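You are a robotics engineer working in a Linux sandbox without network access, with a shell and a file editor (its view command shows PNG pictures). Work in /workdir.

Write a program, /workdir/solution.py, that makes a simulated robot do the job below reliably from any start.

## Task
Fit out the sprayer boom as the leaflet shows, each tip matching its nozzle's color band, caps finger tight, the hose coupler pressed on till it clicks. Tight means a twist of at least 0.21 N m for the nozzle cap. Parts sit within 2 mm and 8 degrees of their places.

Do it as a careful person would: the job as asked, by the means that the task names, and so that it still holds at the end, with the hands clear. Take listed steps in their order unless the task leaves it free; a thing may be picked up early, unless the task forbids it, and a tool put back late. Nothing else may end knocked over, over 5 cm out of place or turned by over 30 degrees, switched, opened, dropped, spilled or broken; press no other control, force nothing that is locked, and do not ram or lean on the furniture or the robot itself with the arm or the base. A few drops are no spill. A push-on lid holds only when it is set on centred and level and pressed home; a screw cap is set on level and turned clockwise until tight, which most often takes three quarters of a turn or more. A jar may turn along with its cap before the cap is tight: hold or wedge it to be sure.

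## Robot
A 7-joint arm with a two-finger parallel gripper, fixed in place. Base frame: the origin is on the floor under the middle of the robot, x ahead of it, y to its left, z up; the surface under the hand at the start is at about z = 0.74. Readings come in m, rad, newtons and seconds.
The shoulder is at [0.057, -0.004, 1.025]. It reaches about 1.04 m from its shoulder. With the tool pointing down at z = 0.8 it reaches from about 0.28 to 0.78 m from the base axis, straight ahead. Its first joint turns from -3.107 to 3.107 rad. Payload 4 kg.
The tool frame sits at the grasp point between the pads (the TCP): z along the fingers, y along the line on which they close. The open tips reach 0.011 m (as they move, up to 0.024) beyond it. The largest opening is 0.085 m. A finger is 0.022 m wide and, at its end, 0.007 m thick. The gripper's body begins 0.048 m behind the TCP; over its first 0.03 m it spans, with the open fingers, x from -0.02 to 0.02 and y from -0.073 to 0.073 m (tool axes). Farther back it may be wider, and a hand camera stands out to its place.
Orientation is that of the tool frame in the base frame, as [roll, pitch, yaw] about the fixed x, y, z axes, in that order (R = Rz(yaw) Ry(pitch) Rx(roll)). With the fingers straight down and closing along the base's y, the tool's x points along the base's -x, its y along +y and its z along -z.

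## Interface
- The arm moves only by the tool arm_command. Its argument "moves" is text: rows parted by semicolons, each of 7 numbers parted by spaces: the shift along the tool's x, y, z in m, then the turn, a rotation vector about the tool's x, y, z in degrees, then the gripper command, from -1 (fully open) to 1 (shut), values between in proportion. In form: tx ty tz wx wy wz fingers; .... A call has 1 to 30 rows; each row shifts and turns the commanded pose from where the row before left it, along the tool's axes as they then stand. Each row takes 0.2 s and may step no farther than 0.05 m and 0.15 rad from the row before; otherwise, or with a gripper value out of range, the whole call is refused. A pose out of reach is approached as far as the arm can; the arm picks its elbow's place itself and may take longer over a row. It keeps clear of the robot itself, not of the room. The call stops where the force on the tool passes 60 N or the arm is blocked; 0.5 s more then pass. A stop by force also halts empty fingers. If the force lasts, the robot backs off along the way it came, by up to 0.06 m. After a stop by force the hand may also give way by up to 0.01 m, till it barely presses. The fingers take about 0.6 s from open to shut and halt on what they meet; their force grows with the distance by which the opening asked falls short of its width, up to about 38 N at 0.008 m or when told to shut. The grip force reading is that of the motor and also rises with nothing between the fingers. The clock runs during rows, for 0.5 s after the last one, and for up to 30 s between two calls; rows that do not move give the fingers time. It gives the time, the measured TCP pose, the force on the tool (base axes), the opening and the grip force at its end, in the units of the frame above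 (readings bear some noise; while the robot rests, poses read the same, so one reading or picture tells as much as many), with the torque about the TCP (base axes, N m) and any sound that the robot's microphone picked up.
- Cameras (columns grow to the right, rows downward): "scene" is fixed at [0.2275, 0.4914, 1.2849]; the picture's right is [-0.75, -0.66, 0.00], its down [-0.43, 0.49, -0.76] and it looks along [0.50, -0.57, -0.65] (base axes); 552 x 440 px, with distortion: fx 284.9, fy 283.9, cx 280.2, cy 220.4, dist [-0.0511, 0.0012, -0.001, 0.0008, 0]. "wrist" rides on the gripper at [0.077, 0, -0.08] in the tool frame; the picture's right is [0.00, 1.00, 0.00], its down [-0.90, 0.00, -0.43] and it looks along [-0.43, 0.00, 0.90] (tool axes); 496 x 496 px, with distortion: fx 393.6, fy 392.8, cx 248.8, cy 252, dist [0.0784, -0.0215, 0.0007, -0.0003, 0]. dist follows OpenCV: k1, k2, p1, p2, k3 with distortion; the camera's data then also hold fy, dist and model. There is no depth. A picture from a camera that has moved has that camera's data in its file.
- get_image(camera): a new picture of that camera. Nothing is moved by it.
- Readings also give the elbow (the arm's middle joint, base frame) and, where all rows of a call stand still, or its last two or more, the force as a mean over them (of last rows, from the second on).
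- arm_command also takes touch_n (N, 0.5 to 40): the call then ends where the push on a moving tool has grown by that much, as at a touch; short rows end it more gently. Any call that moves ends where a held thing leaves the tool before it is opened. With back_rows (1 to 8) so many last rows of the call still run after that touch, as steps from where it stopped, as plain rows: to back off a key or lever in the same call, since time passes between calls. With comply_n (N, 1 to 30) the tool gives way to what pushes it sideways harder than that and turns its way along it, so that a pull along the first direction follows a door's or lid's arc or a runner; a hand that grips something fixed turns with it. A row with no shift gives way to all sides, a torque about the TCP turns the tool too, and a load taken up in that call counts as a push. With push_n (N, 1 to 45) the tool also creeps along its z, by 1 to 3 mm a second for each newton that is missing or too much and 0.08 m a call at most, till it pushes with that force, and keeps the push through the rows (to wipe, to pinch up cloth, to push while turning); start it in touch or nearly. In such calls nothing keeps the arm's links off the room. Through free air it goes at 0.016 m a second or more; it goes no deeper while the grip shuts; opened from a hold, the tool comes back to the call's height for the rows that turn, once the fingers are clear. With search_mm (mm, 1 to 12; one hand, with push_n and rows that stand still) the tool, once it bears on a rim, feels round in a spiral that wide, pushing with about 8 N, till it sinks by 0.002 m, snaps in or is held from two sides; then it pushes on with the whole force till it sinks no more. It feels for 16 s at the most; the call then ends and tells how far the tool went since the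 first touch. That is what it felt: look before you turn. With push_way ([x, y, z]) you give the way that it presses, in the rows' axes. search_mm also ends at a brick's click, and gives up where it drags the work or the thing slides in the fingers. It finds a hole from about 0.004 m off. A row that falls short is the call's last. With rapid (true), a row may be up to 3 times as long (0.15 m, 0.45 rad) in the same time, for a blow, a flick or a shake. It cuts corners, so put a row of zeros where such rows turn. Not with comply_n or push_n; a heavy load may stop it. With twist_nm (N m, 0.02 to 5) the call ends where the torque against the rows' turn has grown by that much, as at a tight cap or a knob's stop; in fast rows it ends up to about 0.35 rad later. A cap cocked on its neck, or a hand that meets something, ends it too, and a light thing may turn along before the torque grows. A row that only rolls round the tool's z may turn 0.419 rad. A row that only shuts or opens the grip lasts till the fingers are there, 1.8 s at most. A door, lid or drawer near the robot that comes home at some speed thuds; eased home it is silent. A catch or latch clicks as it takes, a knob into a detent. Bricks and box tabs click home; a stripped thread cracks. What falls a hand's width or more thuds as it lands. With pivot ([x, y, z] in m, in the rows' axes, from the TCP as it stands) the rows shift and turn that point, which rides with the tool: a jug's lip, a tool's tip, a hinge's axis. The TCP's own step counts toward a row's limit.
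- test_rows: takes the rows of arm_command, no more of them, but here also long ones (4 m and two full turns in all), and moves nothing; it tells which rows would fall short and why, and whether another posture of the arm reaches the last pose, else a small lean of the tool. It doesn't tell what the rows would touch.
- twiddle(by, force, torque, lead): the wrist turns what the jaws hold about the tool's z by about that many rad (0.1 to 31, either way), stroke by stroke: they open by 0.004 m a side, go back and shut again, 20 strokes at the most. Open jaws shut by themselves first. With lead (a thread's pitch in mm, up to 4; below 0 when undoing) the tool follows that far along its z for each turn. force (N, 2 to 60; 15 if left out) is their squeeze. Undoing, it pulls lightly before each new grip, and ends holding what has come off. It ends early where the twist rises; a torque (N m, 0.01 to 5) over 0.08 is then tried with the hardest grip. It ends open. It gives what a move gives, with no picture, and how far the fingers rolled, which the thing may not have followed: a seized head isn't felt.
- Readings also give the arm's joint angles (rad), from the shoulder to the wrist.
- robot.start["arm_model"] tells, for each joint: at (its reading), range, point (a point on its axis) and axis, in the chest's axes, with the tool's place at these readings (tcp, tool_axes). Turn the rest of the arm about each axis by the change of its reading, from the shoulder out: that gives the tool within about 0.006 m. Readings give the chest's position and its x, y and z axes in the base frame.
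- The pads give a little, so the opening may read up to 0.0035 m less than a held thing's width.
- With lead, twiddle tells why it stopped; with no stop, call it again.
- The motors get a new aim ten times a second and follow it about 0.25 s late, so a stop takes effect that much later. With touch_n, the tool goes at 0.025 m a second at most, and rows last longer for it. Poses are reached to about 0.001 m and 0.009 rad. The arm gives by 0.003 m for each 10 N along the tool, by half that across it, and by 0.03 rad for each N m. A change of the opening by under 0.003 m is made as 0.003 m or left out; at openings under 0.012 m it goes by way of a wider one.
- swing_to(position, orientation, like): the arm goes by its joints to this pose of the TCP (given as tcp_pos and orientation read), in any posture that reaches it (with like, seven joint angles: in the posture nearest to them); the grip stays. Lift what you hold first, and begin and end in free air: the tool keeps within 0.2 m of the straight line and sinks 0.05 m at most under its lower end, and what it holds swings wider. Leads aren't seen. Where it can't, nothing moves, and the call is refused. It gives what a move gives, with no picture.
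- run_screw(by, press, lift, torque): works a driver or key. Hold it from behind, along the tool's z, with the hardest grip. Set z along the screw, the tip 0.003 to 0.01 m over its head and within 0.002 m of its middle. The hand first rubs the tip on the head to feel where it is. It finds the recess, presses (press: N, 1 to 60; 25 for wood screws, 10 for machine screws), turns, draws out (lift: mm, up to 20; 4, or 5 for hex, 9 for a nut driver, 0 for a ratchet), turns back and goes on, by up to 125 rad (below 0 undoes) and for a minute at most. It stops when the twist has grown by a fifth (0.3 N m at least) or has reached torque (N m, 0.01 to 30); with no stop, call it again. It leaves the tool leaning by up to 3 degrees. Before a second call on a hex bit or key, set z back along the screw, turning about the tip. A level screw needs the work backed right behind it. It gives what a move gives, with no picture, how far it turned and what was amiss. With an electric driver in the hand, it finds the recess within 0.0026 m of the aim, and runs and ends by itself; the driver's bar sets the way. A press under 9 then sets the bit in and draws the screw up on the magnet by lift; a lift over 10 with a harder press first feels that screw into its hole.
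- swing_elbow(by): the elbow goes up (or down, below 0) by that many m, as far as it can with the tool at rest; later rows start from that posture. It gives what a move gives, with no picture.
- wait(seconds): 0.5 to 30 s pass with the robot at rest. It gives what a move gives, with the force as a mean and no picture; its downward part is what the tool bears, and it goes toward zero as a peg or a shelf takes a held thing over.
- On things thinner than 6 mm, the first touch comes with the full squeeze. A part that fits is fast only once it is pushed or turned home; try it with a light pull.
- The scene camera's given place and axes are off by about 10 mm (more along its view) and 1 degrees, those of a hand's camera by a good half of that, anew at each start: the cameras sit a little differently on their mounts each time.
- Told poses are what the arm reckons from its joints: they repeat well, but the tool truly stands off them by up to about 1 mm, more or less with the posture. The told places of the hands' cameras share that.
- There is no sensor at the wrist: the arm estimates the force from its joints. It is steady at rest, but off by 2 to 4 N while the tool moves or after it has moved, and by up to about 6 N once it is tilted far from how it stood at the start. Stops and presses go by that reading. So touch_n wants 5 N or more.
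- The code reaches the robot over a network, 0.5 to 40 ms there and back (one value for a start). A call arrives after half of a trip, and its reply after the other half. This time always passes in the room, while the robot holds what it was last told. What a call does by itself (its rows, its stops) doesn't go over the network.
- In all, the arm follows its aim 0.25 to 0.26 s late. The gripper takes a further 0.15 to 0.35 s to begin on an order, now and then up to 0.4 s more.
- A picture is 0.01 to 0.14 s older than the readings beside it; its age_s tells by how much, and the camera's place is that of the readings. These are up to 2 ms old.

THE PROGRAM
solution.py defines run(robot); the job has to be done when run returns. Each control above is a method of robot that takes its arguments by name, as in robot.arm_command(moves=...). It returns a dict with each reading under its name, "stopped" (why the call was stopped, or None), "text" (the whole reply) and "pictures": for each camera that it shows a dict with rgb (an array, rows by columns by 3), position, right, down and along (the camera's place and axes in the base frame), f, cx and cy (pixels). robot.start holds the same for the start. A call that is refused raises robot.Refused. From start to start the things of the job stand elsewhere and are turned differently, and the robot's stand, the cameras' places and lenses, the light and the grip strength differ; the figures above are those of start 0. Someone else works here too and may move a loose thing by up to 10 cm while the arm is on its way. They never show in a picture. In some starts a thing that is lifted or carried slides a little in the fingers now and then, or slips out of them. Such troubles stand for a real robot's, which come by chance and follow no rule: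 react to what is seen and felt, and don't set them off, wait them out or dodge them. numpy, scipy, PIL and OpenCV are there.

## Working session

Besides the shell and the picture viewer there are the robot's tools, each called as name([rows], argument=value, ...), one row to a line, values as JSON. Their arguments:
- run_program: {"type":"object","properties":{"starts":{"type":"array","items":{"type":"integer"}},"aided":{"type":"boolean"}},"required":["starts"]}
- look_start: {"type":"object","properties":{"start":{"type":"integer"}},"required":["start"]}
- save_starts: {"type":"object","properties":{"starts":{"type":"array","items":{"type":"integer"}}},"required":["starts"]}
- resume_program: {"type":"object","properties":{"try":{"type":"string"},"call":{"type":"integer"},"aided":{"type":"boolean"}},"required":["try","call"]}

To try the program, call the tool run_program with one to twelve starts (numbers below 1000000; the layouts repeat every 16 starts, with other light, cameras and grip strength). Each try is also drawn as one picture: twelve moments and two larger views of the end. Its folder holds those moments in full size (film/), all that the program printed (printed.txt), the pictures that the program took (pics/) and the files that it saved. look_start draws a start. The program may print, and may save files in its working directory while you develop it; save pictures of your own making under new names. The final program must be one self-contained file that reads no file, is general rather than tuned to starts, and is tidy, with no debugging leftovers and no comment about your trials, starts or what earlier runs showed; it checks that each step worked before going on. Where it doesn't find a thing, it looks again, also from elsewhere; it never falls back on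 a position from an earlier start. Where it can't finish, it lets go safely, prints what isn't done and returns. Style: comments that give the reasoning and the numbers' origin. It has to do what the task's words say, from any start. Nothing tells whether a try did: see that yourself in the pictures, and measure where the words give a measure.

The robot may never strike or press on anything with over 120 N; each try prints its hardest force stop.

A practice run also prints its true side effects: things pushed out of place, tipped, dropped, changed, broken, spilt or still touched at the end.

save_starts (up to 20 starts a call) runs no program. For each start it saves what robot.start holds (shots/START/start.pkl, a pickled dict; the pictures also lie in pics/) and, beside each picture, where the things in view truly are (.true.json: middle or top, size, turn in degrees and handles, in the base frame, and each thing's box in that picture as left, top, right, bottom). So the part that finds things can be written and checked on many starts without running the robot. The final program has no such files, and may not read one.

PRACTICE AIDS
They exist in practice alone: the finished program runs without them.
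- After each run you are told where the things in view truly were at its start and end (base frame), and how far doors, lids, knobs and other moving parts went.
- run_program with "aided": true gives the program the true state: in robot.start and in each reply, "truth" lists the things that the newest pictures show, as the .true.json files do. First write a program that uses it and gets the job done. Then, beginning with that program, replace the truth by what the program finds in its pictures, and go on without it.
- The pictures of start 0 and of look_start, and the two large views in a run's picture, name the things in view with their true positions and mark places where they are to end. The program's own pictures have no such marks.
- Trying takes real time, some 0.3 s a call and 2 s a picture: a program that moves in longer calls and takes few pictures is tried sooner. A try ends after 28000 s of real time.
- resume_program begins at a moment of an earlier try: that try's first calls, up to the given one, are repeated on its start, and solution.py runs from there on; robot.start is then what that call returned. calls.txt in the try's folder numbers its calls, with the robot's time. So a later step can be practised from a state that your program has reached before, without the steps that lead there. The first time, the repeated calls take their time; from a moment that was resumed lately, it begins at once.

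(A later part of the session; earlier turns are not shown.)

```bash
cd /workdir && cat src/50_bench.py src/60_plan.py
```

```text
# ------------------------------------------------------------------- bench

# The boom and the rack as measured in pictures; heights are above the table.
NOZZLE_SPACING = 0.19
RIM_HEIGHT, INLET_HEIGHT = 88 * MM, 74.7 * MM
PLATE_HALF, RACK_HALF = (0.24, 0.035), (0.125, 0.024)
PLATE_HEIGHT, RACK_HEIGHT, PEG_HEIGHT = 8 * MM, 18 * MM, 27 * MM
PEGS = np.array([-0.10, -0.06, -0.02])      # along the rack; its three holes mirror them
PIPE = Shape("pipe", [(0, -232, "steel"), (11, -232, "steel"), (11, 232, "steel"), (0, 232)])
BLOCK = Shape("block", [(0, 15, "black"), (18, 15, "black"), (18, 48, "black"), (0, 48)])
# The leaflet's stand: half its width, its height and how far it leans back.
LEAFLET_HALF, LEAFLET_HEIGHT, LEAFLET_LEAN = 0.21, 0.265, 0.135

# Patches of paint by which a shape is sighted: paint, radius and height in mm.
MARKS = {STRAINER: [("white", 8, 31), ("steel", 6, 15)], WASHER: [("orange", 9, 2)], CAP: [("black", 16, 8)],
         COUPLER: [("green", 15, 16), ("brass", 6, 41)], **{TIPS[colour]: [(colour, 8, 6)] for colour in COLOURS}}
# A lying part rests on its widest and its farthest edge, so its axis climbs by these degrees.
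LYING_SLOPE = {STRAINER: 7, CAP: 0, COUPLER: 0, WASHER: 0, **{tip: -15 for tip in TIPS.values()}}
STOCK = {**{tip: 1 for tip in TIPS.values()}, WASHER: 3, CAP: 3, COUPLER: 1, STRAINER: 3}
GREEN_PLATE = 0.3         # the plate scores about 0.5, since the pipe hides the rest of it
GOOD_FIT, SURE_FIT = 0.55, 0.75       # a real part fits with about 0.9, a look-alike seldom with 0.5


def sightings(paint, radius, views, masks, grid):
    """Where the views agree on a round patch of a paint, best first. `grid` is
    a level grid that is tried at several heights."""
    step = apart(grid[0, 0], grid[0, 1])
    spans = apart(table_grid(np.zeros(3), [int(2 * radius / step) * step] * 2, step, 0), np.zeros(3))
    disc, ring = spans < radius, (spans > 1.3 * radius) & (spans < 2 * radius)
    heights, scores = np.array([6, 15, 24, 32, 40]) * MM, []
    for height in heights:
        total, count = np.zeros(grid.shape[:2], np.float32), np.full(grid.shape[:2], 0.5, np.float32)
        for view, mask in zip(views, masks):
            pixels = view.project(grid + height * UP)
            seen = view.shows(pixels, mask)
            total[seen] += np.minimum(view.sample(pixels[seen], view.likeness(paint)), 1)
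            count += seen
        scores.append(cv2.filter2D(total / count, -1, disc / disc.sum() - ring / ring.sum()))
    score, level = np.max(scores, axis=0), np.argmax(scores, axis=0)
    peaks = (score == ndimage.maximum_filter(score, len(disc) // 2 + 2)) & (score > 0.1)
    spots = grid[peaks] + np.outer(heights[level[peaks]], UP)
    return spots[np.argsort(-score[peaks])]


def block(centre, top, half=(0, 0), heading=0.0, radius=0.0):
    """An obstacle: a rectangle widened by a radius, solid from its top down."""
    return [*centre[:2], heading, *half, radius, top]


class Bench:
    """What is known of the things on the table."""

    def __init__(self, middle, heading, shoulder):
        across = direction(heading + np.pi / 2)
        self.middle, self.outward = at_height(middle, TABLE_Z), across * np.sign(across @ (middle - shoulder))
        self.nozzles, self.inlet, self.leaflet, self.rack = {}, None, None, None
        self.hiders = []      # parts of the boom that may stand before a loose part
        self.loose = []
        self.fitted = []
        self.masks = weakref.WeakKeyDictionary()

    @property
    def table(self):
        return self.middle[2]

    @property
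    def heading(self):
        return bearing(self.outward) + np.pi / 2

    def at(self, along, behind=0.0, height=0.0):
        return self.middle + along * direction(self.heading) + behind * self.outward + height * UP

    def grid(self):
        return table_grid(self.at(0, -0.08), (0.54, 0.3), 3 * MM, self.table, self.heading)

    def find_boom(self, views):
        """Finds the three nozzles near their likely places, tells their bands'
        colours, and finds the inlet, which stands midway between two of them."""
        tries = {}
        for place, colour in itertools.product((-1, 0, 1), COLOURS):
            body = Body(NOZZLES[colour], self.at(place * NOZZLE_SPACING, 0, RIM_HEIGHT))
            near = [view for view in views if view.in_frame(view.project(body.p))]
            score = seek(body, near, 12 * MM, 1.5 * MM, heights=np.arange(-6, 7, 3) * MM)
            tries[place, colour] = score * painted(body, near), body
        order = max(itertools.permutations(COLOURS), key=lambda order: sum(tries[key][0] for key in zip((-1, 0, 1), order)))
        note("boom", np.array([score for score, _ in tries.values()]))
        self.nozzles = {colour: tries[place, colour][1] for place, colour in zip((-1, 0, 1), order)}
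        first, middle, last = (nozzle.p for nozzle in self.nozzles.values())
        self.inlet = max((Body(INLET, (middle + end) / 2 + (INLET_HEIGHT - RIM_HEIGHT) * UP) for end in (first, last)),
                         key=lambda body: painted(body, views))
        return self.settle_boom(views)

    def settle_boom(self, views):
        """Fits nozzles, inlet and the hand's camera together."""
        seats = [*self.nozzles.values(), self.inlet]
        quality = fit(seats, views, [3, 3, 3, 0, 0, 0], mount=views[0].mount)
        ends = sorted((nozzle.p for nozzle in self.nozzles.values()), key=lambda p: p @ direction(self.heading))
        self.middle = np.mean(ends, axis=0) - RIM_HEIGHT * UP
        self.outward = unit(np.cross(ends[2] - ends[0], UP))
        self.model_boom()
        off = max(np.linalg.norm(p - self.at(k * NOZZLE_SPACING, 0, RIM_HEIGHT)) for k, p in zip((-1, 0, 1), ends))
        return quality > GOOD_FIT and off < 3 * MM

    def model_boom(self):
        seats = [*self.nozzles.values(), self.inlet]
        self.hiders = [*seats, Body(PIPE, self.at(0, 0, 30.5 * MM), direction(self.heading)),
                       *(Body(BLOCK, at_height(seat.p, self.table)) for seat in seats),
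                       *(Body(BLOCK, self.at(along)) for along in (-0.142, 0.142))]

    def find_leaflet(self, views):
        """Looks for the foot of its page: a line with white above it and none before or beside it."""
        side = np.linspace(-LEAFLET_HALF + 0.01, LEAFLET_HALF - 0.01, 21)
        page = [(u, rise * LEAFLET_LEAN, rise * LEAFLET_HEIGHT) for u in side for rise in (0.03, 0.15)]
        around = ([(u, -gap, 0) for u in side for gap in (0.008, 0.03)]
                  + [(u * (LEAFLET_HALF + 0.015), rise * LEAFLET_LEAN, rise * LEAFLET_HEIGHT)
                     for u in (-1, 1) for rise in (0.03, 0.07, 0.11, 0.15)])
        signs = np.repeat([1, -1], [len(page), len(around)])
        feet = table_grid(self.at(0, 0.14), (0.25, 0.1), 8 * MM, self.table, self.heading)[:, ::2].reshape(-1, 3)
        best = 0.5
        for heading in self.heading + np.pi + np.arange(-30, 31, 2) * DEG:
            points = feet[:, None] + np.array(page + around) @ turn(UP * heading).T
            votes, count = np.zeros(points.shape[:2]), np.full(points.shape[:2], 0.1)
            for view in views:
                pixels = view.project(points)
                seen = view.shows(pixels)
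                votes += seen * np.sign(view.sample(pixels, view.likeness("white")) - 0.4)
                count += seen
            score = (votes / count * signs).mean(axis=1)
            if score.max() > best:
                best, self.leaflet = score.max(), (feet[score.argmax()], heading)
        note("leaflet", best)

    def find_rack(self, views):
        """Places the rack by a washer on its peg and the three dark holes."""
        pegged = [part.p for part in self.loose if part.shape is WASHER and part.p[2] > self.table + RACK_HEIGHT + 4 * MM]
        best = 0.0
        for heading, peg in itertools.product(np.arange(0, 360, 1.5) * DEG, PEGS if pegged else ()):
            way, across = direction(heading), direction(heading + np.pi / 2)
            centre = at_height(pegged[0] - peg * way, self.table + RACK_HEIGHT)
            if all(apart(centre + np.outer(PEGS, way), p).min() < 3 * MM for p in pegged):
                points = centre - np.outer(PEGS, way) + np.outer([0, -11 * MM, 11 * MM], across)[:, None]
                depth, count = np.zeros(3), np.full(3, 0.1)
                for view in views:
                    dark, seen = view.sample(view.project(points), view.likeness("black")), view.sees(points[0])
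                    depth, count = depth + seen * (dark[0] - dark[1:].max(axis=0)), count + seen
                if np.median(depth / count) > best:
                    best, self.rack = np.median(depth / count), (centre, heading)

    def mask(self, view):
        """Where a view shows fingers, boom or leaflet, whose paints are also those of parts."""
        if view not in self.masks:
            ends = view.far_points.reshape(-1, 3)
            blocked = np.any([body.hides(view.eye, ends) for body in self.hiders], axis=0)
            if self.leaflet:
                foot, heading = self.leaflet
                page = [LEAFLET_HALF * direction(heading),
                        LEAFLET_LEAN * direction(heading + np.pi / 2) + LEAFLET_HEIGHT * UP]
                u, v, w = np.linalg.solve(np.stack([*page, foot - view.eye], axis=1), (ends - view.eye).T)
                blocked |= (abs(u) < w) & (v > 0) & (v < w)
            self.masks[view] = view.finger_mask + blocked.reshape(view.finger_mask.shape)
        return self.masks[view]

    def floor(self, p, below=np.inf):
        """Height of the top at p: table, plate or rack."""
        blocks = np.array(self.floors())
        return max([self.table, *blocks[(self.beside(p[None], blocks)[0] < 0) & (blocks[:, 6] < below), 6]])

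    def supports(self, shape, p):
        """The heights on which a part at about p may rest; the rack is light and may have shifted."""
        floors = {self.floor(p + 7 * MM * direction(k * np.pi / 2)) for k in range(4)}
        return floors | ({self.table + PEG_HEIGHT} if shape is WASHER else set())

    def floors(self):
        plate = [block(self.middle, self.table + PLATE_HEIGHT, PLATE_HALF, self.heading)]
        return plate + ([block(self.rack[0], self.table + RACK_HEIGHT, RACK_HALF, self.rack[1])] if self.rack else [])

    def blocks(self, without=()):
        """All obstacles; the sizes are those measured in pictures."""
        blocks = self.floors() + [block(self.middle, self.table + top * MM, (0.232, half * MM), self.heading)
                                  for half, top in ((11, 36), (9.5, 38.5), (7.5, 41.5))]        # the round pipe
        for side in (-1, 1):
            blocks += [block(self.at(side * 0.142), self.table + 51 * MM, (0.015, 0.021), self.heading),    # clamp
                       block(self.at(side * 0.224), self.table + 43 * MM, (0.009, 0.013), self.heading),    # end plug
                       block(self.at(side * 0.228), self.table + 12 * MM, (0.004, 0.029), self.heading)]    # bolts
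        for seat in [*self.nozzles.values(), self.inlet] if self.inlet else []:
            blocks += [block(seat.p, self.table + 47 * MM, (0.015, 0.0175), self.heading),     # saddle
                       block(seat.p, seat.p[2], radius=seat.shape.radius)]
        if not self.inlet:
            blocks.append(block(self.middle, self.table + RIM_HEIGHT, (0.25, 0.05), self.heading))
        if self.rack:
            blocks += [block(self.rack[0] + peg * direction(self.rack[1]), self.table + 32 * MM, radius=6 * MM) for peg in PEGS
                       if all(apart(self.rack[0] + peg * direction(self.rack[1]), part.p) > 5 * MM for part in without)]
        # Till the leaflet is found it may stand anywhere behind the plate.
        foot, heading = self.leaflet or (self.at(0, PLATE_HALF[1]), self.heading + np.pi)
        half = LEAFLET_HALF + (0.02 if self.leaflet else 0.3)
        for rise in np.arange(8) / 8:
            centre = foot + (rise * LEAFLET_LEAN + 0.095) * direction(heading + np.pi / 2)
            blocks.append(block(centre, self.table + (rise + 1 / 8) * LEAFLET_HEIGHT, (half, 0.1), heading))
        for part in self.loose + self.fitted:
            if part not in without:
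                radius, half, upright = part.shape.radius, part.shape.height / 2, abs(part.axis[2]) > 0.8
                blocks.append(block(part.middle, part.middle[2] + half, radius=radius) if upright else
                              block(part.middle, part.middle[2] + radius, (half, radius), bearing(part.axis)))
        return np.array(blocks)

    @staticmethod
    def beside(points, blocks):
        """How far each point lies outside each block, seen from above."""
        x, y, heading, length, width, radius, _ = blocks.T
        dx, dy = points[:, :1] - x, points[:, 1:2] - y
        along = abs(dx * np.cos(heading) + dy * np.sin(heading)) - length
        across = abs(dy * np.cos(heading) - dx * np.sin(heading)) - width
        return np.where((along > 0) & (across > 0), np.hypot(along, across), np.maximum(along, across)) - radius

    def clearance(self, points, blocks):
        """The least gap between points and blocks, counted up to 30 mm."""
        least = 30 * MM
        for first in range(0, len(points), 200):
            some = points[first:first + 200]
            centre = some.mean(axis=0)
            near = blocks[(self.beside(centre[None], blocks)[0] < apart(some, centre).max() + least)
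                          & (blocks[:, 6] > some[:, 2].min() - least)]
            least = np.maximum(self.beside(some, near), some[:, 2:] - near[:, 6]).min(initial=least)
        return least

    def near(self, p, without=()):
        """The bodies that may hide something at p."""
        return [body for body in self.hiders + self.loose + self.fitted if body not in without
                and (abs((p - body.p) @ self.outward) if body.shape is PIPE else apart(body.p, p)) < 0.08]

    def identify(self, shape, height, spot, views, axes):
        """The best of several attitudes for a part whose point at `height` was
        sighted at `spot`, with the quality of its fit."""
        others = self.near(spot)
        views = [view for view in views if view.sees(spot[None])[0]
                 and not any(body.hides(view.eye, spot[None])[0] for body in others)]
        views = sorted(views, key=lambda view: np.linalg.norm(view.eye - spot))[:4]
        if len(views) < 2:
            return 0.0, None
        tries = []
        for axis, floor in itertools.product(axes, self.supports(shape, spot)):
            body = Body(shape, spot - height * axis, axis)
            body.p[2] += floor - body.bottom
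            tries.append((seek(body, views[:3], 7.5 * MM, 1.5 * MM), body))
        tries.sort(key=lambda entry: -entry[0])
        best = (0.0, None)
        for score, body in tries[:3]:
            if score > max(0.3, 0.85 * tries[0][0]):
                spread = [3, 3, 2] + [8 * body.lying] * 3
                quality = fit([body], views, spread, others=others, reaches=(3, 2, 1.5)) * painted(body, views, others)
< truncated lines 253-271 >
...              note("find", shape.name, spot, quality, body and body.axis)
                if quality > SURE_FIT:
                    self.loose.append(self.rested(body))
                elif quality > GOOD_FIT:
                    doubtful.append((quality, body))
        for _, body in sorted(doubtful, key=lambda entry: -entry[0]):
            if wanted(body.middle):
                self.loose.append(self.rested(body))
        if shape is WASHER and not self.rack:
            self.find_rack(views)
        return len(self.parts(shape)) >= count

    def rested(self, body):
        """The body without the small errors of its fit: at the slope and the
        height at which such a part rests, where it is near them."""
        axis = -body.axis if body.shape is WASHER and body.axis[2] < 0 else body.axis      # both faces are alike
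        slope = np.pi / 2 - angle_between(UP, axis)
        for usual in np.array([90, -90, LYING_SLOPE[body.shape]]) * DEG:
            slope = usual if abs(slope - usual) < 11 * DEG else slope
        axis = direction(bearing(axis), slope)
        rested = Body(body.shape, body.middle - axis * body.shape.height / 2, axis)
        gap = min((floor - rested.bottom for floor in self.supports(body.shape, body.middle)), key=abs)
        rested.p[2] += gap if abs(gap) < 3 * MM else 0
        return rested

    def parts(self, shape):
        return [part for part in self.loose if part.shape is shape]

    def fitted_on(self, seat):
        return [part for part in self.fitted if apart(part.p, seat.p) < 0.01]


# ------------------------------------------------------------------- grips

# Cross sections (z, x from, x to, y from, y to) in mm: of a finger, from the
# middle of its pad's tip edge, and of the hand with its camera, from the TCP.
FINGER = [(0, -11, 11, 0, 8), (-8, -11, 11, 0, 13), (-36, -13, 13, 0, 27), (-38, -19.5, 19.5, 0, 28),
          (-50, -20, 20, 0, 34)]
HAND = [(-28, -22, 22, -58, 58), (-46, -24, 24, -77, 77), (-75, -26, 26, -78, 78), (-83, -68, 52, -72, 72),
        (-135, -68, 102, -55, 55), (-200, -58, 102, -58, 58), (-340, -60, 60, -60, 60)]
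CAMERA = [(-60, 24, 128, -38, 38), (-140, 24, 128, -54, 54)]

# Where a part is gripped, in mm: its width, the height on it, and how far
# behind the fingertips that point lies. The pads do not fit into a nozzle, so
# small parts are held by the very tips; a washer squeezes out unless they span its edge.
HOLDS = {STRAINER: (17.3, 31, 3.8), WASHER: (17.5, 1.9, 1.7), CAP: (33.6, 10.5, 6.5), COUPLER: (31.4, 19, 9),
         **{tip: (12, 9.5, 3.8) for tip in TIPS.values()}}
# The body of a fallen tip lies too near the table, so that is taken by its collar.
FALLEN_HOLDS = {**HOLDS, WASHER: (17.5, 1.9, 2.5), **{tip: (17.6, 1.15, 3) for tip in TIPS.values()}}
HOVER = 50 * MM           # from this far above, a part or seat is in sight and out of the fingers' shadow
OFFSETS = np.array([0, 5, -5, 7.5, -7.5, 9.3, -9.3]) * MM       # of a part from the middle of the 22 mm wide pads
HEADING_STEP = 5 * DEG


def skin(sections, step):
    """Points about `step` mm apart on the first section and the sides."""
    sections = np.array(sections, float)
    points = []
    for a, b in zip(sections, sections[1:]):
        for z, x0, x1, y0, y1 in np.linspace(a, b, int((a[0] - b[0]) / (1.5 * step)) + 1, endpoint=False):
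            xs, ys = (np.linspace(low, high, int((high - low) / step) + 2) for low, high in ((x0, x1), (y0, y1)))
            points += [(x, y, z) for x in xs for y in ys if z == sections[0, 0] or x in (x0, x1) or y in (y0, y1)]
    return np.array(points) * MM


@functools.lru_cache(maxsize=None)
def hand_points(opening):
    finger = skin(FINGER, 6) + [0, opening / 2, fingertip_reach(opening)]
    return np.concatenate([finger, finger * [1, -1, 1], skin(CAMERA, 18), skin(HAND, 18)])


def cheapest(options):
    return min(filter(None, options), key=lambda option: option.cost, default=None)


class Grip:
    """A way to hold a part: with the part upright, the hand is pitched by
    `pitch`, and the gripped point lies `offset` from the pads' middle line."""

    def __init__(self, part, pitch, offset):
        self.width, height, depth = np.array((HOLDS if part.axis[2] > 0.7 else FALLEN_HOLDS)[part.shape]) * MM
        self.point = np.array([offset, 0, fingertip_reach(self.width) - depth])
        axis = pitched(0, pitch).T @ UP
        self.part = Body(part.shape, self.point - height * axis, axis)      # in tool axes

    @property
    def pitch(self):
        return np.arctan2(-self.part.axis[0], -self.part.axis[2])

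    def fits(self):
        """Whether the pads stay off any collar that is wider than the grip."""
        across = np.outer(np.linspace(-1, 1, 9), np.cross(self.part.axis, [0, 1, 0]))
        for radius, height in self.part.shape.section:
            if 2 * radius > self.width + MM:
                chord = self.part.at(height) + across * np.sqrt(radius ** 2 - self.width ** 2 / 4)
                if np.any((abs(chord[:, 0]) < 12 * MM) & (chord[:, 2] < fingertip_reach(self.width) + 0.8 * MM)):
                    return False
        return True

    def pose(self, body, heading):
        """The tool's pose when the part is where `body` is."""
        axes = body.carried().axes @ pitched(heading, self.pitch)
        return body.p - axes @ self.part.p, axes

    def shut_on(self, part):
        """Notes where the part truly is in tool axes; shutting centres it between the pads."""
        self.part = Body(part.shape, part.p * [1, 0, 1], part.axis * [1, 0, 1])


class EndGrip:
    """Holds a lying part by its two ends, where there is no room beside it."""

    def __init__(self, part, pitch, offset, side):
        self.width, self.pitch, self.side = part.shape.height, pitch, side
        self.point = np.array([offset, 0, fingertip_reach(self.width) - part.shape.radius / 2])
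        axis = np.array([0, side, 0])
        self.part = Body(part.shape, self.point - self.width / 2 * axis, axis)

    def pose(self, body, _heading):
        axes = pitched(bearing(body.axis) + self.side * np.pi / 2, self.pitch)
        return body.middle - axes @ self.point, axes

    def shut_on(self, _part):
        """The part is only laid down again, which needs no more exact place."""


class Stance:
    """The hand at a part: where it takes it or lets it go, `lift` above its place."""

    def __init__(self, grip, body, heading, opening, lift, cost):
        self.grip, self.body, self.heading = grip, body, heading
        self.opening, self.lift, self.cost = opening, lift, cost

    def pose(self, above=0.0):
        p, axes = self.grip.pose(self.body, self.heading)
        return p + (self.lift + above) * UP, axes


Transfer = collections.namedtuple("Transfer", "cost take give")


class Planner:
    """Chooses grips that the arm can reach and that keep the hand off everything
    else. A cost of 1 weighs as much as leaning the hand by 15 degrees."""

    def __init__(self, arm, bench, mount):
        self.arm, self.bench, self.mount = arm, bench, mount
        self.failed = []      # poses from which a part could not be taken

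    def stances(self, grip, body, giving=False, seat=None, without=()):
        """For each heading, clockwise through the wrist's range, a stance or None.
        When `giving`, the hand stays as much higher as its pads need to clear
        the table or the `seat`."""
        arm, bench = self.arm, self.bench
        floor = bench.floor(body.middle, below=body.bottom + 3 * MM)
        blocks = bench.blocks([body, *without])
        blocks = blocks[blocks[:, 6] > floor + MM]
        own = apart(blocks[:, :3], seat.p) < 3 * MM if seat else np.zeros(len(blocks), bool)
        blocks, below = blocks[~own], blocks[own]
        if body.lying:
            headings = bearing(body.axis) + np.array([0, np.pi])        # the pads close level
        else:
            headings = arm.azimuth(body.p) + np.arange(36, -36, -1) * HEADING_STEP
        for heading in headings:
            p, axes = grip.pose(body, heading)
            ease = min(arm.ease(p, axes), arm.ease(p + HOVER * UP, axes))
            shut = p + hand_points(grip.width) @ axes.T
            lift = max(0, floor + 0.1 * MM - shut[:, 2].min())
            if ease < 0 or lift > 8 * MM * giving:
                yield None
                continue
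            lift = (below[:, 6] + 0.2 * MM - shut[:, 2:])[bench.beside(shut, below) < 0.5 * MM].max(initial=lift)
            eye = p + axes @ self.mount.place + HOVER * UP
            hidden = not giving and any(other.hides(eye, body.middle[None])[0] for other in bench.near(body.p, [body]))
            likeness = sum(ramp(np.linalg.norm(p - q) / 0.03 + np.linalg.norm(axes - turned), 1.5, 0)
                           for q, turned in self.failed)
            cost = (1.5 * (1 - ease) + 2 * hidden + 2 * likeness + lift / (3 * MM)
                    + 0.1 * abs(arm.roll(p, heading_and_lean(axes)[0])))
            options = []
            # A narrower opening is the last resort in a tight place.
            for spare, penalty in ((12 * MM, 0), (7 * MM, 0.6), (4 * MM, 1.5)):
                gap = bench.clearance(p + lift * UP + hand_points(grip.width + spare) @ axes.T, blocks)
                if gap > 0:
                    tight = 3 * ramp(gap, 10 * MM, 0) ** 2 + 2 * ramp(gap, 2 * MM, 0)
                    options.append(Stance(grip, body, heading, grip.width + spare, lift, cost + penalty + tight))
                if not -4 * MM < gap < 6 * MM:
                    break
            yield cheapest(options)

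    def grips(self, part, goal):
        """The grips that serve both attitudes, with their costs. The hand leans
        by 55 degrees at most: beyond that its body meets the table."""
        tilts = np.array([angle_between(UP, body.axis) for body in (part, goal)])
        for pitch, offset, side in itertools.product(np.arange(-55, 56, 5) * DEG, OFFSETS, (-1, 1)):
            cost = (abs(offset) / (8 * MM)) ** 3
            if np.all(abs(np.cos(tilts)) < 0.3) and abs(pitch) < 31 * DEG:
                yield 1 + cost + abs(pitch) / (15 * DEG), EndGrip(part, pitch, offset, side)
            pitch += tilts.mean()
            grip, lean = Grip(part, side * pitch, offset), abs(pitch - tilts).max()
            if pitch > -side * DEG and lean < 56 * DEG and grip.fits():
                yield cost + lean / (15 * DEG), grip

    def transfer(self, part, goal, seat=None, without=()):
        """The easiest Transfer of a part to a goal, or None."""
        best = None
        for cost, grip in sorted(self.grips(part, goal), key=lambda entry: entry[0]):
            if best and cost > best.cost:
                break
            if part.lying and not any(self.stances(grip, part, without=without)):       # quick to rule out
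                continue
            give = cheapest(self.stances(grip, goal, True, seat, [part, *without]))
            if give and (not best or cost + give.cost < best.cost):
                take = cheapest(self.stances(grip, part, without=without))
                best = cheapest([best, take and Transfer(cost + take.cost + give.cost, take, give)])
        return best

    def free_spots(self):
        """Places on the table before the boom, the roomiest and easiest to reach first."""
        bench = self.bench
        spots = table_grid(bench.at(0, -0.14), (0.2, 0.06), 0.02, bench.table, bench.heading).reshape(-1, 3)
        room = np.minimum(bench.beside(spots, bench.blocks()).min(axis=1), 0.09)
        order = np.argsort(0.1 * abs(apart(spots, self.arm.shoulder) - 0.5) - room)
        chosen = []
        for spot in spots[order][room[order] > 0.035]:
            if all(apart(spot, other) > 0.07 for other in chosen):
                chosen.append(spot)
        return chosen[:3]

    @staticmethod
    def rests(shape, spot, slope):
        """A part on a spot, with its axis climbing by `slope` degrees, pointing all ways."""
        for yaw in range(0, 1 if slope == 90 else 360, 30):
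            rest = Body(shape, spot, direction(yaw * DEG, slope * DEG))
            rest.p += flat(spot - rest.middle) + (spot[2] - rest.bottom) * UP
            yield rest

    def put_away(self, grip):
        """A stance that stands the held part on a free spot, else lays it there, or None."""
        shape = grip.part.shape
        for slope, spot in itertools.product((90, LYING_SLOPE[shape]), self.free_spots()):
            stance = cheapest(stance for rest in self.rests(shape, spot, slope)
                              for stance in self.stances(grip, rest, giving=True))
            if stance:
                return stance
        return None

    def detour(self, part, goal, seat):
        """A Transfer to a free spot, or None. There the part is stood on its
        foot; else, if it is squat, let go at a slant from which it rights
        itself; else laid down so that it can be taken anew."""
        slopes = [90] + [65] * (part.shape not in (STRAINER, COUPLER)) + [LYING_SLOPE[part.shape]]
        for slope, spot in itertools.product(slopes, self.free_spots()):
            options = []
            for rest in self.rests(part.shape, spot, slope):
                first = self.transfer(part, rest)
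                if first and slope < 45:
                    second = self.transfer(rest, goal, seat, [part])
                    first = second and first._replace(cost=second.cost + first.cost / 2)
                options.append(first)
            if any(options):
                return cheapest(options)
        return None

    def direct(self, part, goal, seat):
        """A Transfer straight to a seat, or None."""
        if part.axis[2] < 0.99 and part.shape not in (STRAINER, COUPLER):
            return None       # a squat part's attitude shows too vaguely for that
        # Off a flat top a washer can only be taken plumb. Where the hand has to
        # lean to reach the nozzle, the washer leans with it and goes in edge first.
        slopes = (90, 78, 66) if part.shape is WASHER else (90,)
        inward = self.arm.azimuth(goal.p) + np.pi
        goals = (Body(part.shape, goal.p, direction(inward, slope * DEG)) for slope in slopes)
        return next(filter(None, (self.transfer(part, goal, seat) for goal in goals)), None)

    def stroke(self, cap, nozzle):
        """The run of stances for the best clockwise stroke on a cap."""
        runs = []
        for pitch in np.array([0, -10, 10, -20, 20, -28, 28, -35]) * DEG:
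            stances = self.stances(Grip(cap, pitch, 0), cap, True, nozzle)
            groups = itertools.groupby(stances, lambda stance: bool(stance) and stance.cost < 2.2)
            runs += [list(run) for usable, run in groups if usable]
        if not runs:
            raise Trouble("there is no room to turn the cap")
        return max(runs, key=lambda run: len(run) / (1 + abs(run[0].grip.pitch) / (30 * DEG)))
```

```bash
cd /workdir && cat src/65_scout.py src/70_job.py; cat build.sh dbg.py
```

```text
# ----------------------------------------------------------------- looking

WOOD = np.array([0.72, 0.62, 0.485])      # the table's colour, by which the pictures are balanced


class Scout:
    """Moves the hand about the bench and finds things with its camera."""

    def __init__(self, robot):
        self.robot, self.arm = robot, Arm(robot)
        self.mount = Mount.told(robot.start["pictures"]["wrist"], self.arm.p, self.arm.axes)
        self.bench = None
        self.grip = None      # set while a part is held
        # A second look comes from elsewhere, past any glare or thing in the way.
        self.veers = itertools.cycle(np.array([0, 30, -30]) * DEG)
        self.pitches = itertools.cycle(np.array([0, -12]) * DEG)

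    def snap(self):
        reading = self.robot.get_image(camera="wrist")
        keep(self, reading)
        return View(reading["pictures"]["wrist"], self.mount, self.arm.p, self.arm.axes, self.arm.opening)

    def travel(self, p, axes):
        """Goes up, across at the lowest height that is clear, and down. Loose
        parts may stand anywhere, so all the table counts as a strainer high."""
        arm, bench = self.arm, self.bench
        blocks = np.vstack([bench.blocks(), block(bench.middle, bench.table + STRAINER.height, radius=2)])
        points = hand_points(max(arm.width, round(arm.opening, 3)))
        if self.grip:
            part = self.grip.part
            points = np.vstack([points, [part.at(height) + part.axes @ direction(angle) * radius
                                         for radius, height in part.shape.section for angle in range(6)]])
        for height in np.arange(max(arm.aim_p[2], p[2]), 1.3, 0.015):
            corners = [(arm.aim_p, arm.aim_axes), (at_height(arm.aim_p, height), arm.aim_axes),
                       (at_height(p, height), axes), (p, axes)]
            legs = [[arm.within_reach(*pose) for pose in arm.line(a, b) + [b]] for a, b in zip(corners, corners[1:])]
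            if all(bench.clearance(q + points @ turned.T, blocks) > 15 * MM for q, turned in legs[1]):
                if not arm.follow(sum(legs, [])):
                    raise Trouble(f"a move ended early ({arm.reading['stopped']})")
                arm.aim_here()
                return
        raise Trouble("there is no clear way")

    def look(self, target, distance, heading, pitch):
        """A picture of a place, from the nearest pose to the wished one that is
        easy and clear; None if there is no such pose."""
        arm = self.arm
        blocks, points = self.bench.blocks(), hand_points(arm.width)
        outward = turn(2 * DEG * np.cross(direction(arm.azimuth(target)), UP))
        changes = itertools.product((0, 20, -20, 45, -45, 90, -90), (0, -10, 10, -20, 20), (0, 0.03, 0.07))
        for veer, nod, back in sorted(changes, key=lambda change: np.abs(change) @ [1 / 30, 1 / 10, 1 / 0.03]):
            axes = pitched(heading + veer * DEG, pitch + nod * DEG)
            sight = self.mount.place + (distance + back) * self.mount.axes[:, 2]
            for _ in range(20):
                if arm.stretch(target - axes @ sight, axes) > 0.95:
                    axes = outward @ axes
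            p = target - axes @ sight
            if arm.ease(p, axes) > 0.3 and self.bench.clearance(p + points @ axes.T, blocks) > 18 * MM:
                self.travel(p, axes)
                return self.snap()
        return None

    def tour(self, sights, distance, pitch, opening=70 * MM):
        """Pictures of several (target, heading) pairs."""
        self.arm.width = opening
        return list(filter(None, (self.look(target, distance, heading, pitch) for target, heading in sights)))

    def look_round(self, target, distance, pitch):
        azimuth = self.arm.azimuth(target) + next(self.veers)
        return self.tour([(target, azimuth + side * 110 * DEG) for side in (-1, 0, 1)], distance, pitch)

    def face_boom(self):
        """Finds the boom's plate in the scene picture and swings the arm toward it."""
        arm = self.arm
        arm.move(at_height(arm.p, 1.1))
        for aside in (0, 0.7, -0.7, 0):       # the arm itself may hide the plate
            picture = self.robot.get_image(camera="scene")["pictures"]["scene"]
            view = View(picture, Mount.told(picture))
            score, middle, heading = spot_plate([view], arm.shoulder, 0.95, 5 * MM, np.arange(0, 180, 3) * DEG)
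            azimuth = arm.azimuth(middle) if score > GREEN_PLATE else aside
            arm.elbow_up(at_height(arm.shoulder + 0.4 * direction(azimuth), 1.08), azimuth)
            if score > GREEN_PLATE:
                return middle, heading
        raise Trouble("the boom is not to be seen")

    def measure_boom(self, veer):
        """Looks over the bench, then closely at the boom, with the hand turned
        by `veer`. Returns the pictures if they showed the boom and the pads,
        by which the hand's camera is corrected."""
        middle, heading = self.face_boom()
        self.bench = bench = Bench(middle, heading, self.arm.shoulder)
        ahead = bearing(bench.outward) + veer
        far = self.tour([(bench.at(along, 0.03), ahead) for along in np.linspace(-0.35, 0.35, 6)], 0.32, -25 * DEG)
        near = self.tour([(bench.at(along, -0.17), ahead - 2 * along) for along in np.linspace(0.36, -0.36, 7)], 0.3, 0)
        if not near:
            return []
        # Most of what the pictures show above the fingers is wood.
        self.mount.gains = WOOD / np.median([view.rgb[:300:4, ::4] for view in far + near], axis=(0, 1, 2))
        _, middle, heading = spot_plate(far + near, middle, 0.08, 2.5 * MM, heading + np.arange(-8, 8.1, 0.5) * DEG)
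        self.bench = bench = Bench(middle, heading, self.arm.shoulder)
        bench.find_leaflet(far + near)
        rounds = ((-110, (-0.9, 0, 0.9)), (0, (0.75, -0.75)), (110, (-0.9, 0, 0.9)))
        close = self.tour([(bench.at(along * NOZZLE_SPACING, 0, RIM_HEIGHT - 0.02), ahead + side * DEG)
                           for side, alongs in rounds for along in alongs], 0.2, 10 * DEG, opening=50 * MM)
        pad_views = near[1::2] + close[::3]
        seek_pads(self.mount, pad_views)
        pads = fit([], pad_views, [0] * 6, reaches=(5, 3, 2, 1.5), mount=self.mount)
        note("pads", pads)
        if pads < GOOD_FIT or not bench.find_boom(close):
            return []
        bench.find_leaflet(far + near)
        return far + near + close

    def survey(self):
        """Finds the boom, the leaflet, the rack and the parts."""
        told = self.mount
        for veer in (0, 20, -20):
            self.mount = Mount(told.place, told.axes)
            views = self.measure_boom(veer * DEG)
            if views:
                for shape, count in STOCK.items():
                    self.bench.find(shape, count, views, self.bench.grid(), [90, 0] if shape is COUPLER else [90])
                stash("survey", self)
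                return
        raise Trouble("the nozzles are not to be seen")

    def search(self, shape, place):
        """Looks for one more part of a shape: round a place (a part is moved by
        up to 0.1 m), farther round it (a part may roll), then all over the bench."""
        bench = self.bench
        count = len(bench.parts(shape)) + 1
        place = at_height(place, bench.table)
        azimuth, ahead = self.arm.azimuth(place), bearing(bench.outward)
        ring = [(place + 0.14 * direction(azimuth + k * 60 * DEG), azimuth) for k in range(6)]
        rows = [(bench.at(side * along, behind), ahead + side * 50 * DEG)
                for side, behind in ((1, 0.05), (-1, -0.12), (1, -0.26)) for along in np.linspace(-0.45, 0.45, 7)]
        pitch = next(self.pitches)
        views = self.look_round(place, 0.27, pitch)
        for sights, span in (([], 0.16), (ring, 0.3), (rows, None)):
            views += self.tour(sights, 0.27, pitch)
            grid = table_grid(place, (span, span), 3 * MM, bench.table) if span else bench.grid()
            # First as it rests on a flat top, then as it may lean on something.
            for slopes in [[90, -90, LYING_SLOPE[shape]]] + [range(-70, 71, 20)] * bool(sights):
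                if bench.find(shape, count, views, grid, slopes):
                    stash("found", self, bench.loose[-1])
                    return


# --------------------------------------------------------------------- job

# Heights of a part's foot over the rim of its nozzle or the top of the inlet:
# where it is centred, still clear of the seat; where it is set on; where it is home.
Heights = collections.namedtuple("Heights", "clear set_on home")
HEIGHTS = {shape: Heights(*np.array(heights) * MM) for shape, heights in {
    STRAINER: (-24.5, -27, -38), WASHER: (2.5, 0, -6), CAP: (2, -8, -12.3), COUPLER: (3, -17, -19),
    **{tip: (0.5, -2.2, -2.2) for tip in TIPS.values()}}.items()}
THREAD_PITCH = 1.5 * MM   # a cap sinks by 4.3 mm in three turns
TIGHT = 0.4               # N m: the 0.21 asked, with room for the error of the reading
PRESS = 54                # N: over the 45 that a push fit may take, under the arm's stop at 60
STILL_HELD = 0.36         # a part fits with 0.4 or more where it was gripped, with less once it has slid
MOST_TRIES = 10


class Step:
    """A part to be put on a seat."""

    def __init__(self, shape, seat):
        self.shape, self.seat, self.heights = shape, seat, HEIGHTS[shape]
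        self.part = Body(shape, seat.at(self.heights.home))
        self.stance = None    # set while a part may be on the seat
        self.tries = 0

    def __str__(self):
        return f"the {self.shape.name} on the {self.seat.shape.name}"


class Fitter(Scout):
    """Puts the parts on the boom, checks each, and mends what went wrong."""

    def __init__(self, robot):
        super().__init__(robot)
        self.planner = None
        self.steps = []
        self.lost = {}        # for a shape, where a part of it was last known to be

    # ---- taking and letting go

    @property
    def held(self):
        return self.grip.part.carried(self.arm.p, self.arm.axes)

    def relocate(self, body, view, span, others):
        """Shifts a body level to where one picture shows it. Returns whether it shows."""
        trial = body.carried()
        seek(trial, [view], span, others=others)
        quality = fit([trial], [view], [2, 2, 0, 0, 0, 5 * body.lying], others=others) * painted(trial, [view], others)
        note("  relocate", len(KEPT) - 1, body.shape.name, quality, (trial.p - body.p) / MM)
        if quality > GOOD_FIT:
            body.p, body.axes = trial.p, trial.axes
        return quality > GOOD_FIT

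    def take(self, stance):
        arm, bench, grip, part = self.arm, self.bench, stance.grip, stance.body
        arm.width = stance.opening
        self.travel(*stance.pose(HOVER))
        if not self.relocate(part, self.snap(), 6 * MM, bench.near(part.p, [part])):
            self.planner.failed.append(stance.pose())
            self.miss(part, "is not where it was seen")
        if not arm.settle(*stance.pose(), grip.point):
            self.planner.failed.append(stance.pose())
            raise Trouble(f"the fingers met something on the way to the {part.shape.name}")
        inside = part.carried(-arm.axes.T @ arm.p, arm.axes.T)
        # About 20 N hold a light part; what is turned or pressed needs the full 38 N.
        arm.set_opening(grip.width - (9 if part.shape in (CAP, COUPLER) else 4) * MM)
        note("  opening", arm.opening / MM, arm.reading["finger_force"], inside.p / MM - grip.part.p / MM)
        # The pads give, and empty jaws go on to the opening asked.
        if not -2.5 * MM < arm.opening - grip.width < 1.5 * MM:
            arm.set_opening(stance.opening)
            self.planner.failed.append(stance.pose())
            self.miss(part, "is not between the pads")
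        grip.shut_on(inside)
        self.grip = grip
        bench.loose.remove(part)
        if not self.rise():
            raise Trouble(f"the {part.shape.name} did not come up")

    def miss(self, part, why):
        self.bench.loose = [other for other in self.bench.loose if other is not part]
        self.lost[part.shape] = part.middle
        raise Trouble(f"the {part.shape.name} {why}")

    def rise(self):
        arm = self.arm
        return arm.move(*arm.within_reach(arm.aim_p + HOVER * UP, arm.aim_axes), step=12 * MM)

    def let_go(self, opening):
        self.arm.set_opening(opening)
        self.grip = None
        self.rise()

    def set_aside(self, transfer):
        take, give = transfer.take, transfer.give
        note(" detour", take.grip.pitch / DEG, take.grip.point[0], take.cost, give.cost, give.body.p, give.body.axis)
        self.take(take)
        self.travel(*give.pose(HOVER))
        self.arm.feel_to(*give.pose())
        self.let_go(give.opening)
        upright = Body(give.body.shape, at_height(give.body.p, self.bench.table))
        self.bench.loose.append(upright if give.body.axis[2] > 0.7 else give.body)

    def put_down(self):
        """Puts the held part on a free spot, by feel, since its place in the fingers is in doubt."""
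        arm, stance = self.arm, self.planner.put_away(self.grip)
        with contextlib.suppress(Trouble):
            if stance:
                self.travel(*stance.pose(HOVER))
        if arm.holds():
            arm.feel_to(at_height(arm.aim_p, self.bench.table))

    def free_hand(self, step):
        """After a mishap: puts down what is held, or notes where it fell."""
        arm = self.arm
        if self.grip:
            if arm.holds():
                self.put_down()
            self.lost[step.shape] = self.held.middle
            if apart(self.held.middle, step.seat.p) > 0.04:
                step.stance = None
        self.let_go(arm.opening + 10 * MM if self.grip else arm.width)

    # ---- fitting

    def fetch(self, step):
        """Takes a part for a step, and returns the stance in which it is to be set on."""
        bench, shape, seat = self.bench, step.shape, step.seat
        if shape in self.lost or not bench.parts(shape):
            self.search(shape, self.lost.pop(shape, seat.p))
        if not bench.parts(shape):
            step.tries += MOST_TRIES // 3       # a few searches of the whole bench are enough
            raise Trouble(f"no {shape.name} is to be seen")
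        goal = Body(shape, seat.at(step.heights.set_on))
        for _ in range(3):    # a part that is upside down takes two quarter turns
            transfer = cheapest(self.planner.direct(part, goal, seat) for part in bench.parts(shape))
            cramped = transfer.take.cost if transfer else np.inf
            detour = cramped > 3 and cheapest(self.planner.detour(part, goal, seat) for part in bench.parts(shape))
            if detour and detour.take.cost < cramped - 2:
                self.set_aside(detour)
            elif transfer:
                note(f"{step}", "cost", transfer.cost, "pitch", round(transfer.take.grip.pitch / DEG), "off", transfer.take.grip.point[0], transfer.take.body.p, transfer.take.cost, transfer.give.cost, "lift", transfer.give.lift / MM)
                self.take(transfer.take)
                return transfer.give
            else:
                break
        return self.miss(bench.parts(shape)[0], "lies where it cannot be taken")

    def set_on(self, step):
        """Carries the held part over its seat, checks both from there, centres
        the part and lowers it by feel."""
        arm, stance, seat = self.arm, step.stance, step.seat
        self.travel(*stance.pose(HOVER))
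        view, part, seen = self.snap(), self.held, seat.carried()
        stash("over", self, seat)
        quality = fit([part], [view], [1, 1, 0, 0, 0, 0], frame=arm.axes)
        note("  held", quality, (part.p - self.held.p) @ arm.axes / MM)
        # If a part never looks right against this background, feeling has to do.
        if step.tries <= MOST_TRIES // 2 and (quality < STILL_HELD or np.linalg.norm(part.p - self.held.p) > 1.5 * MM):
            raise Trouble(f"the {step.shape.name} has slid in the fingers")
        self.relocate(seen, view, 0, [part, *self.bench.fitted_on(seat)])
        if apart(seen.p, seat.p) < 1.5 * MM:
            stance.body.p = at_height(seen.p, stance.body.p[2])
        way = step.heights.clear - step.heights.set_on
        # Cap and coupler are pushed on lightly; the others would be shifted in the pads.
        push = 3 * MM if step.shape in (CAP, COUPLER) else 0.3 * MM
        centred = arm.settle(*stance.pose(way), self.grip.point, 0.25 * MM)
        if centred:
            arm.move(arm.aim_p - (way + push) * UP, step=way / 5, touch_n=12)
        note("  set", centred, (self.held.p - stance.body.p - stance.lift * UP) / MM, arm.force)
        if not (centred and arm.holds() and self.held.p[2] < stance.body.p[2] + stance.lift + 4 * MM):
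            if step.shape is CAP:
                self.bench.fitted.remove(self.bench.fitted_on(seat)[-1])        # the tip is checked anew
            raise Trouble(f"the {step.shape.name} did not go onto its seat")

    def sits(self, step, views):
        """Whether the pictures show the part level and at home."""
        part = step.part.carried()
        quality = fit([part], views, [1, 1, 0, 0, 0, 0], others=[step.seat, *self.bench.fitted_on(step.seat)])
        note("  sits", len(KEPT) - 1, len(views), quality, (part.p - step.part.p) / MM)
        stash("seated", self, step.seat, step.part)
        return quality > GOOD_FIT and apart(part.p, step.part.p) < 1.5 * MM

    def clear_seat(self, step):
        """Shuts the fingers over a seat. That pushes a part on the rim into the
        bore, or catches one that stands askew, which is then taken off."""
        arm, stance = self.arm, step.stance
        step.stance = None
        arm.width = stance.grip.width + 25 * MM
        self.travel(*stance.pose(HOVER))
        arm.settle(*stance.pose(0.8 * MM), stance.grip.point)
        # For cap and coupler the pads are beside the seat, which they must not grip.
        arm.set_opening(stance.grip.width - 5 * MM if step.shape in (CAP, COUPLER) else 0)
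        note("  fish", arm.opening / MM)
        if arm.holds() and arm.move(arm.aim_p + 10 * MM * UP, step=2 * MM, touch_n=15):
            self.grip = stance.grip
            raise Trouble(f"the {step.shape.name} stood askew")
        self.let_go(stance.opening)

    def check_seated(self, step):
        """For a strainer, washer or tip, which drop home by their weight."""
        self.travel(*step.stance.pose(HOVER))
        if self.sits(step, [self.snap()]) or self.sits(step, self.look_round(step.seat.p, 0.17, -10 * DEG)):
            return
        self.clear_seat(step)
        # Nothing stands over the rim now: a part that shows in the bore is in.
        views = self.look_round(step.seat.p, 0.17, -10 * DEG)
        note("  painted", painted(step.part, views, [step.seat]))
        if painted(step.part, views, [step.seat]) < 0.7:
            self.miss(step.part, "is not in its nozzle")

    def twist(self, run):
        """Turns the cap along a run of stances, and goes back with open fingers.
        Returns the turns made and whether the torque ended them."""
        arm, cap = self.arm, run[0].body
        start, opening = arm.roll(cap.p, heading_and_lean(arm.axes)[0]), arm.width
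        arm.set_opening(run[0].grip.width - 12 * MM)
        # The hand bears down by 1 mm, about 3 N, and follows the thread.
        arm.follow([stance.pose((stance.heading - run[0].heading) / (2 * np.pi) * THREAD_PITCH - MM)
                    for stance in run], twist_nm=TIGHT)
        stopped = "torque" in (arm.reading["stopped"] or "")
        angle = start - arm.roll(cap.p, heading_and_lean(arm.axes)[0])
        arm.set_opening(opening)
        cap.p[2] -= angle / (2 * np.pi) * THREAD_PITCH
        arm.follow([stance.pose() for stance in run[min(int(abs(angle) / HEADING_STEP), len(run) - 1)::-1]])
        return angle / (2 * np.pi), stopped

    def tighten(self, step):
        """Screws the cap down till the torque stops two strokes in a row."""
        arm = self.arm
        run = self.planner.stroke(step.stance.body.carried(), step.seat)
        note("  stroke", run[0].grip.pitch / DEG, len(run))
        opening = arm.width = min(stance.opening for stance in run)
        self.travel(*run[0].pose(HOVER))
        arm.settle(*run[0].pose(), run[0].grip.point)
        arm.set_opening(run[0].grip.width - 5 * MM)
        found = abs(arm.opening - run[0].grip.width) < 2.5 * MM
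        arm.set_opening(opening)
        turns, stops = 0.0, 0
        while found and stops < 2 and turns < 5:
            turned, stopped = self.twist(run)
            turns, stops = turns + turned, (stops + 1) * stopped
            note("  turns", turns, stops)
            found = stopped or turned > 0.05
        if stops == 2 and turns > 2:
            self.rise()
            return
        # Tight a whole turn early, the cap is cocked: it is backed off before it is taken away.
        if stops:
            arm.follow([stance.pose() for stance in run])
            for _ in range(int((turns + 0.3) * 2 * np.pi / HEADING_STEP / (len(run) - 1)) + 1):
                self.twist(run[::-1])
        self.rise()
        self.clear_seat(step)
        self.miss(step.part, "is not on its nozzle")

    def press_home(self, step):
        """Presses the coupler straight down till it clicks."""
        arm = self.arm
        if not self.grip:
            self.clear_seat(step)
            self.miss(step.part, "is not on the inlet")
        for _ in range(16):
            if not arm.clicked:
                arm.bear(PRESS)
                note("  press", (self.held.p - step.part.p) / MM, arm.force, arm.reading.get("heard"))
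        for _ in range(8):
            arm.bear(0)
        note("  eased", (self.held.p - step.part.p) / MM, arm.force, arm.reading.get("heard"))
        if not arm.clicked:
            raise Trouble("the coupler did not click")
        self.let_go(step.stance.opening)

    def do(self, step):
        if not step.stance:
            step.stance = self.fetch(step)
            self.arm.clicked = False
            self.set_on(step)
            if step.shape is not COUPLER:
                self.let_go(step.stance.opening)
        {CAP: self.tighten, COUPLER: self.press_home}.get(step.shape, self.check_seated)(step)
        self.lost.pop(step.shape, None)
        self.bench.fitted.append(step.part)

    def undone(self):
        return [step for step in self.steps if step.part not in self.bench.fitted]

    def fit_out(self):
        self.survey()
        self.planner = Planner(self.arm, self.bench, self.mount)
        # The leaflet's order: the red nozzle, then the other two together, then the coupler.
        self.steps = [Step(shape or TIPS[colour], self.bench.nozzles[colour])
                      for colours in (["red"], ["blue", "yellow"])
                      for shape in (STRAINER, WASHER, None, CAP) for colour in colours]
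        self.steps.append(Step(COUPLER, self.bench.inlet))
        while self.undone():
            step = self.undone()[0]
            step.tries += 1
            try:
                self.do(step)
            except Trouble as trouble:
                note("TROUBLE", trouble)
                self.free_hand(step)
                if step.tries >= MOST_TRIES:
                    raise
                print(f"Trying again, since {trouble}.")


def run(robot):
    fitter = Fitter(robot)
    try:
        fitter.fit_out()
        print("The boom is fitted out.")
    except (Trouble, robot.Refused) as trouble:
        print(f"Giving up, since {trouble}. Not done: {', '.join(map(str, fitter.undone())) or 'the whole job'}.")
    fitter.rise()
cd /workdir; cat src/[0-9]*.py dbg.py > main.py; cat main.py $1 > solution.py


import os, pickle, time
np.set_printoptions(suppress=True, precision=4, linewidth=220)
NOTES, KEPT, STASH, T0 = [], [], [], time.time()
LIVE = not os.path.exists('src')
def note(*a):
    s = " ".join(f"{x:.3f}" if isinstance(x, (float, np.floating)) else str(x) for x in a)
    NOTES.append(s)
    if LIVE:
        with open('log.txt', 'a') as f: print(s, file=f)
def plain(b): return b and (b.shape.name, b.p.copy(), b.axis.copy())
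def state(F):
    B = F.bench
    return dict(mount=(F.mount.place, F.mount.axes, F.mount.gains), held=F.grip and plain(F.grip.part), wall=time.time() - T0, cpu=time.process_time(), t=F.arm.reading['t'],
                bench=B and dict(middle=B.middle, outward=B.outward, nozzles={k: plain(v) for k, v in B.nozzles.items()}, inlet=plain(B.inlet), leaflet=B.leaflet, rack=B.rack,
                                 loose=[plain(b) for b in B.loose], fitted=[plain(b) for b in B.fitted]))
def dump():
    if LIVE: pickle.dump((KEPT, STASH), open('kept.pkl', 'wb'))
def keep(F, r):
    import inspect
    KEPT.append(dict(cam={k: v for k, v in r['pictures']['wrist'].items() if k != 'rgb'}, p=F.arm.p, axes=F.arm.axes, opening=F.arm.opening, truth=r.get('truth'), keys=list(r),
                     q=F.arm.reading['joint angles'], who=[f.function for f in inspect.stack(0)[2:6]], **state(F)))
    dump()
def stash(tag, F, *more):
    STASH.append(dict(tag=tag, n=len(KEPT), more=[plain(m) if isinstance(m, Body) else m for m in more], **state(F))); dump()
def print(*a, file=None):
    import builtins
    if file or not LIVE: builtins.print(*a, file=file)
    else: note("PRINT", *a)
```

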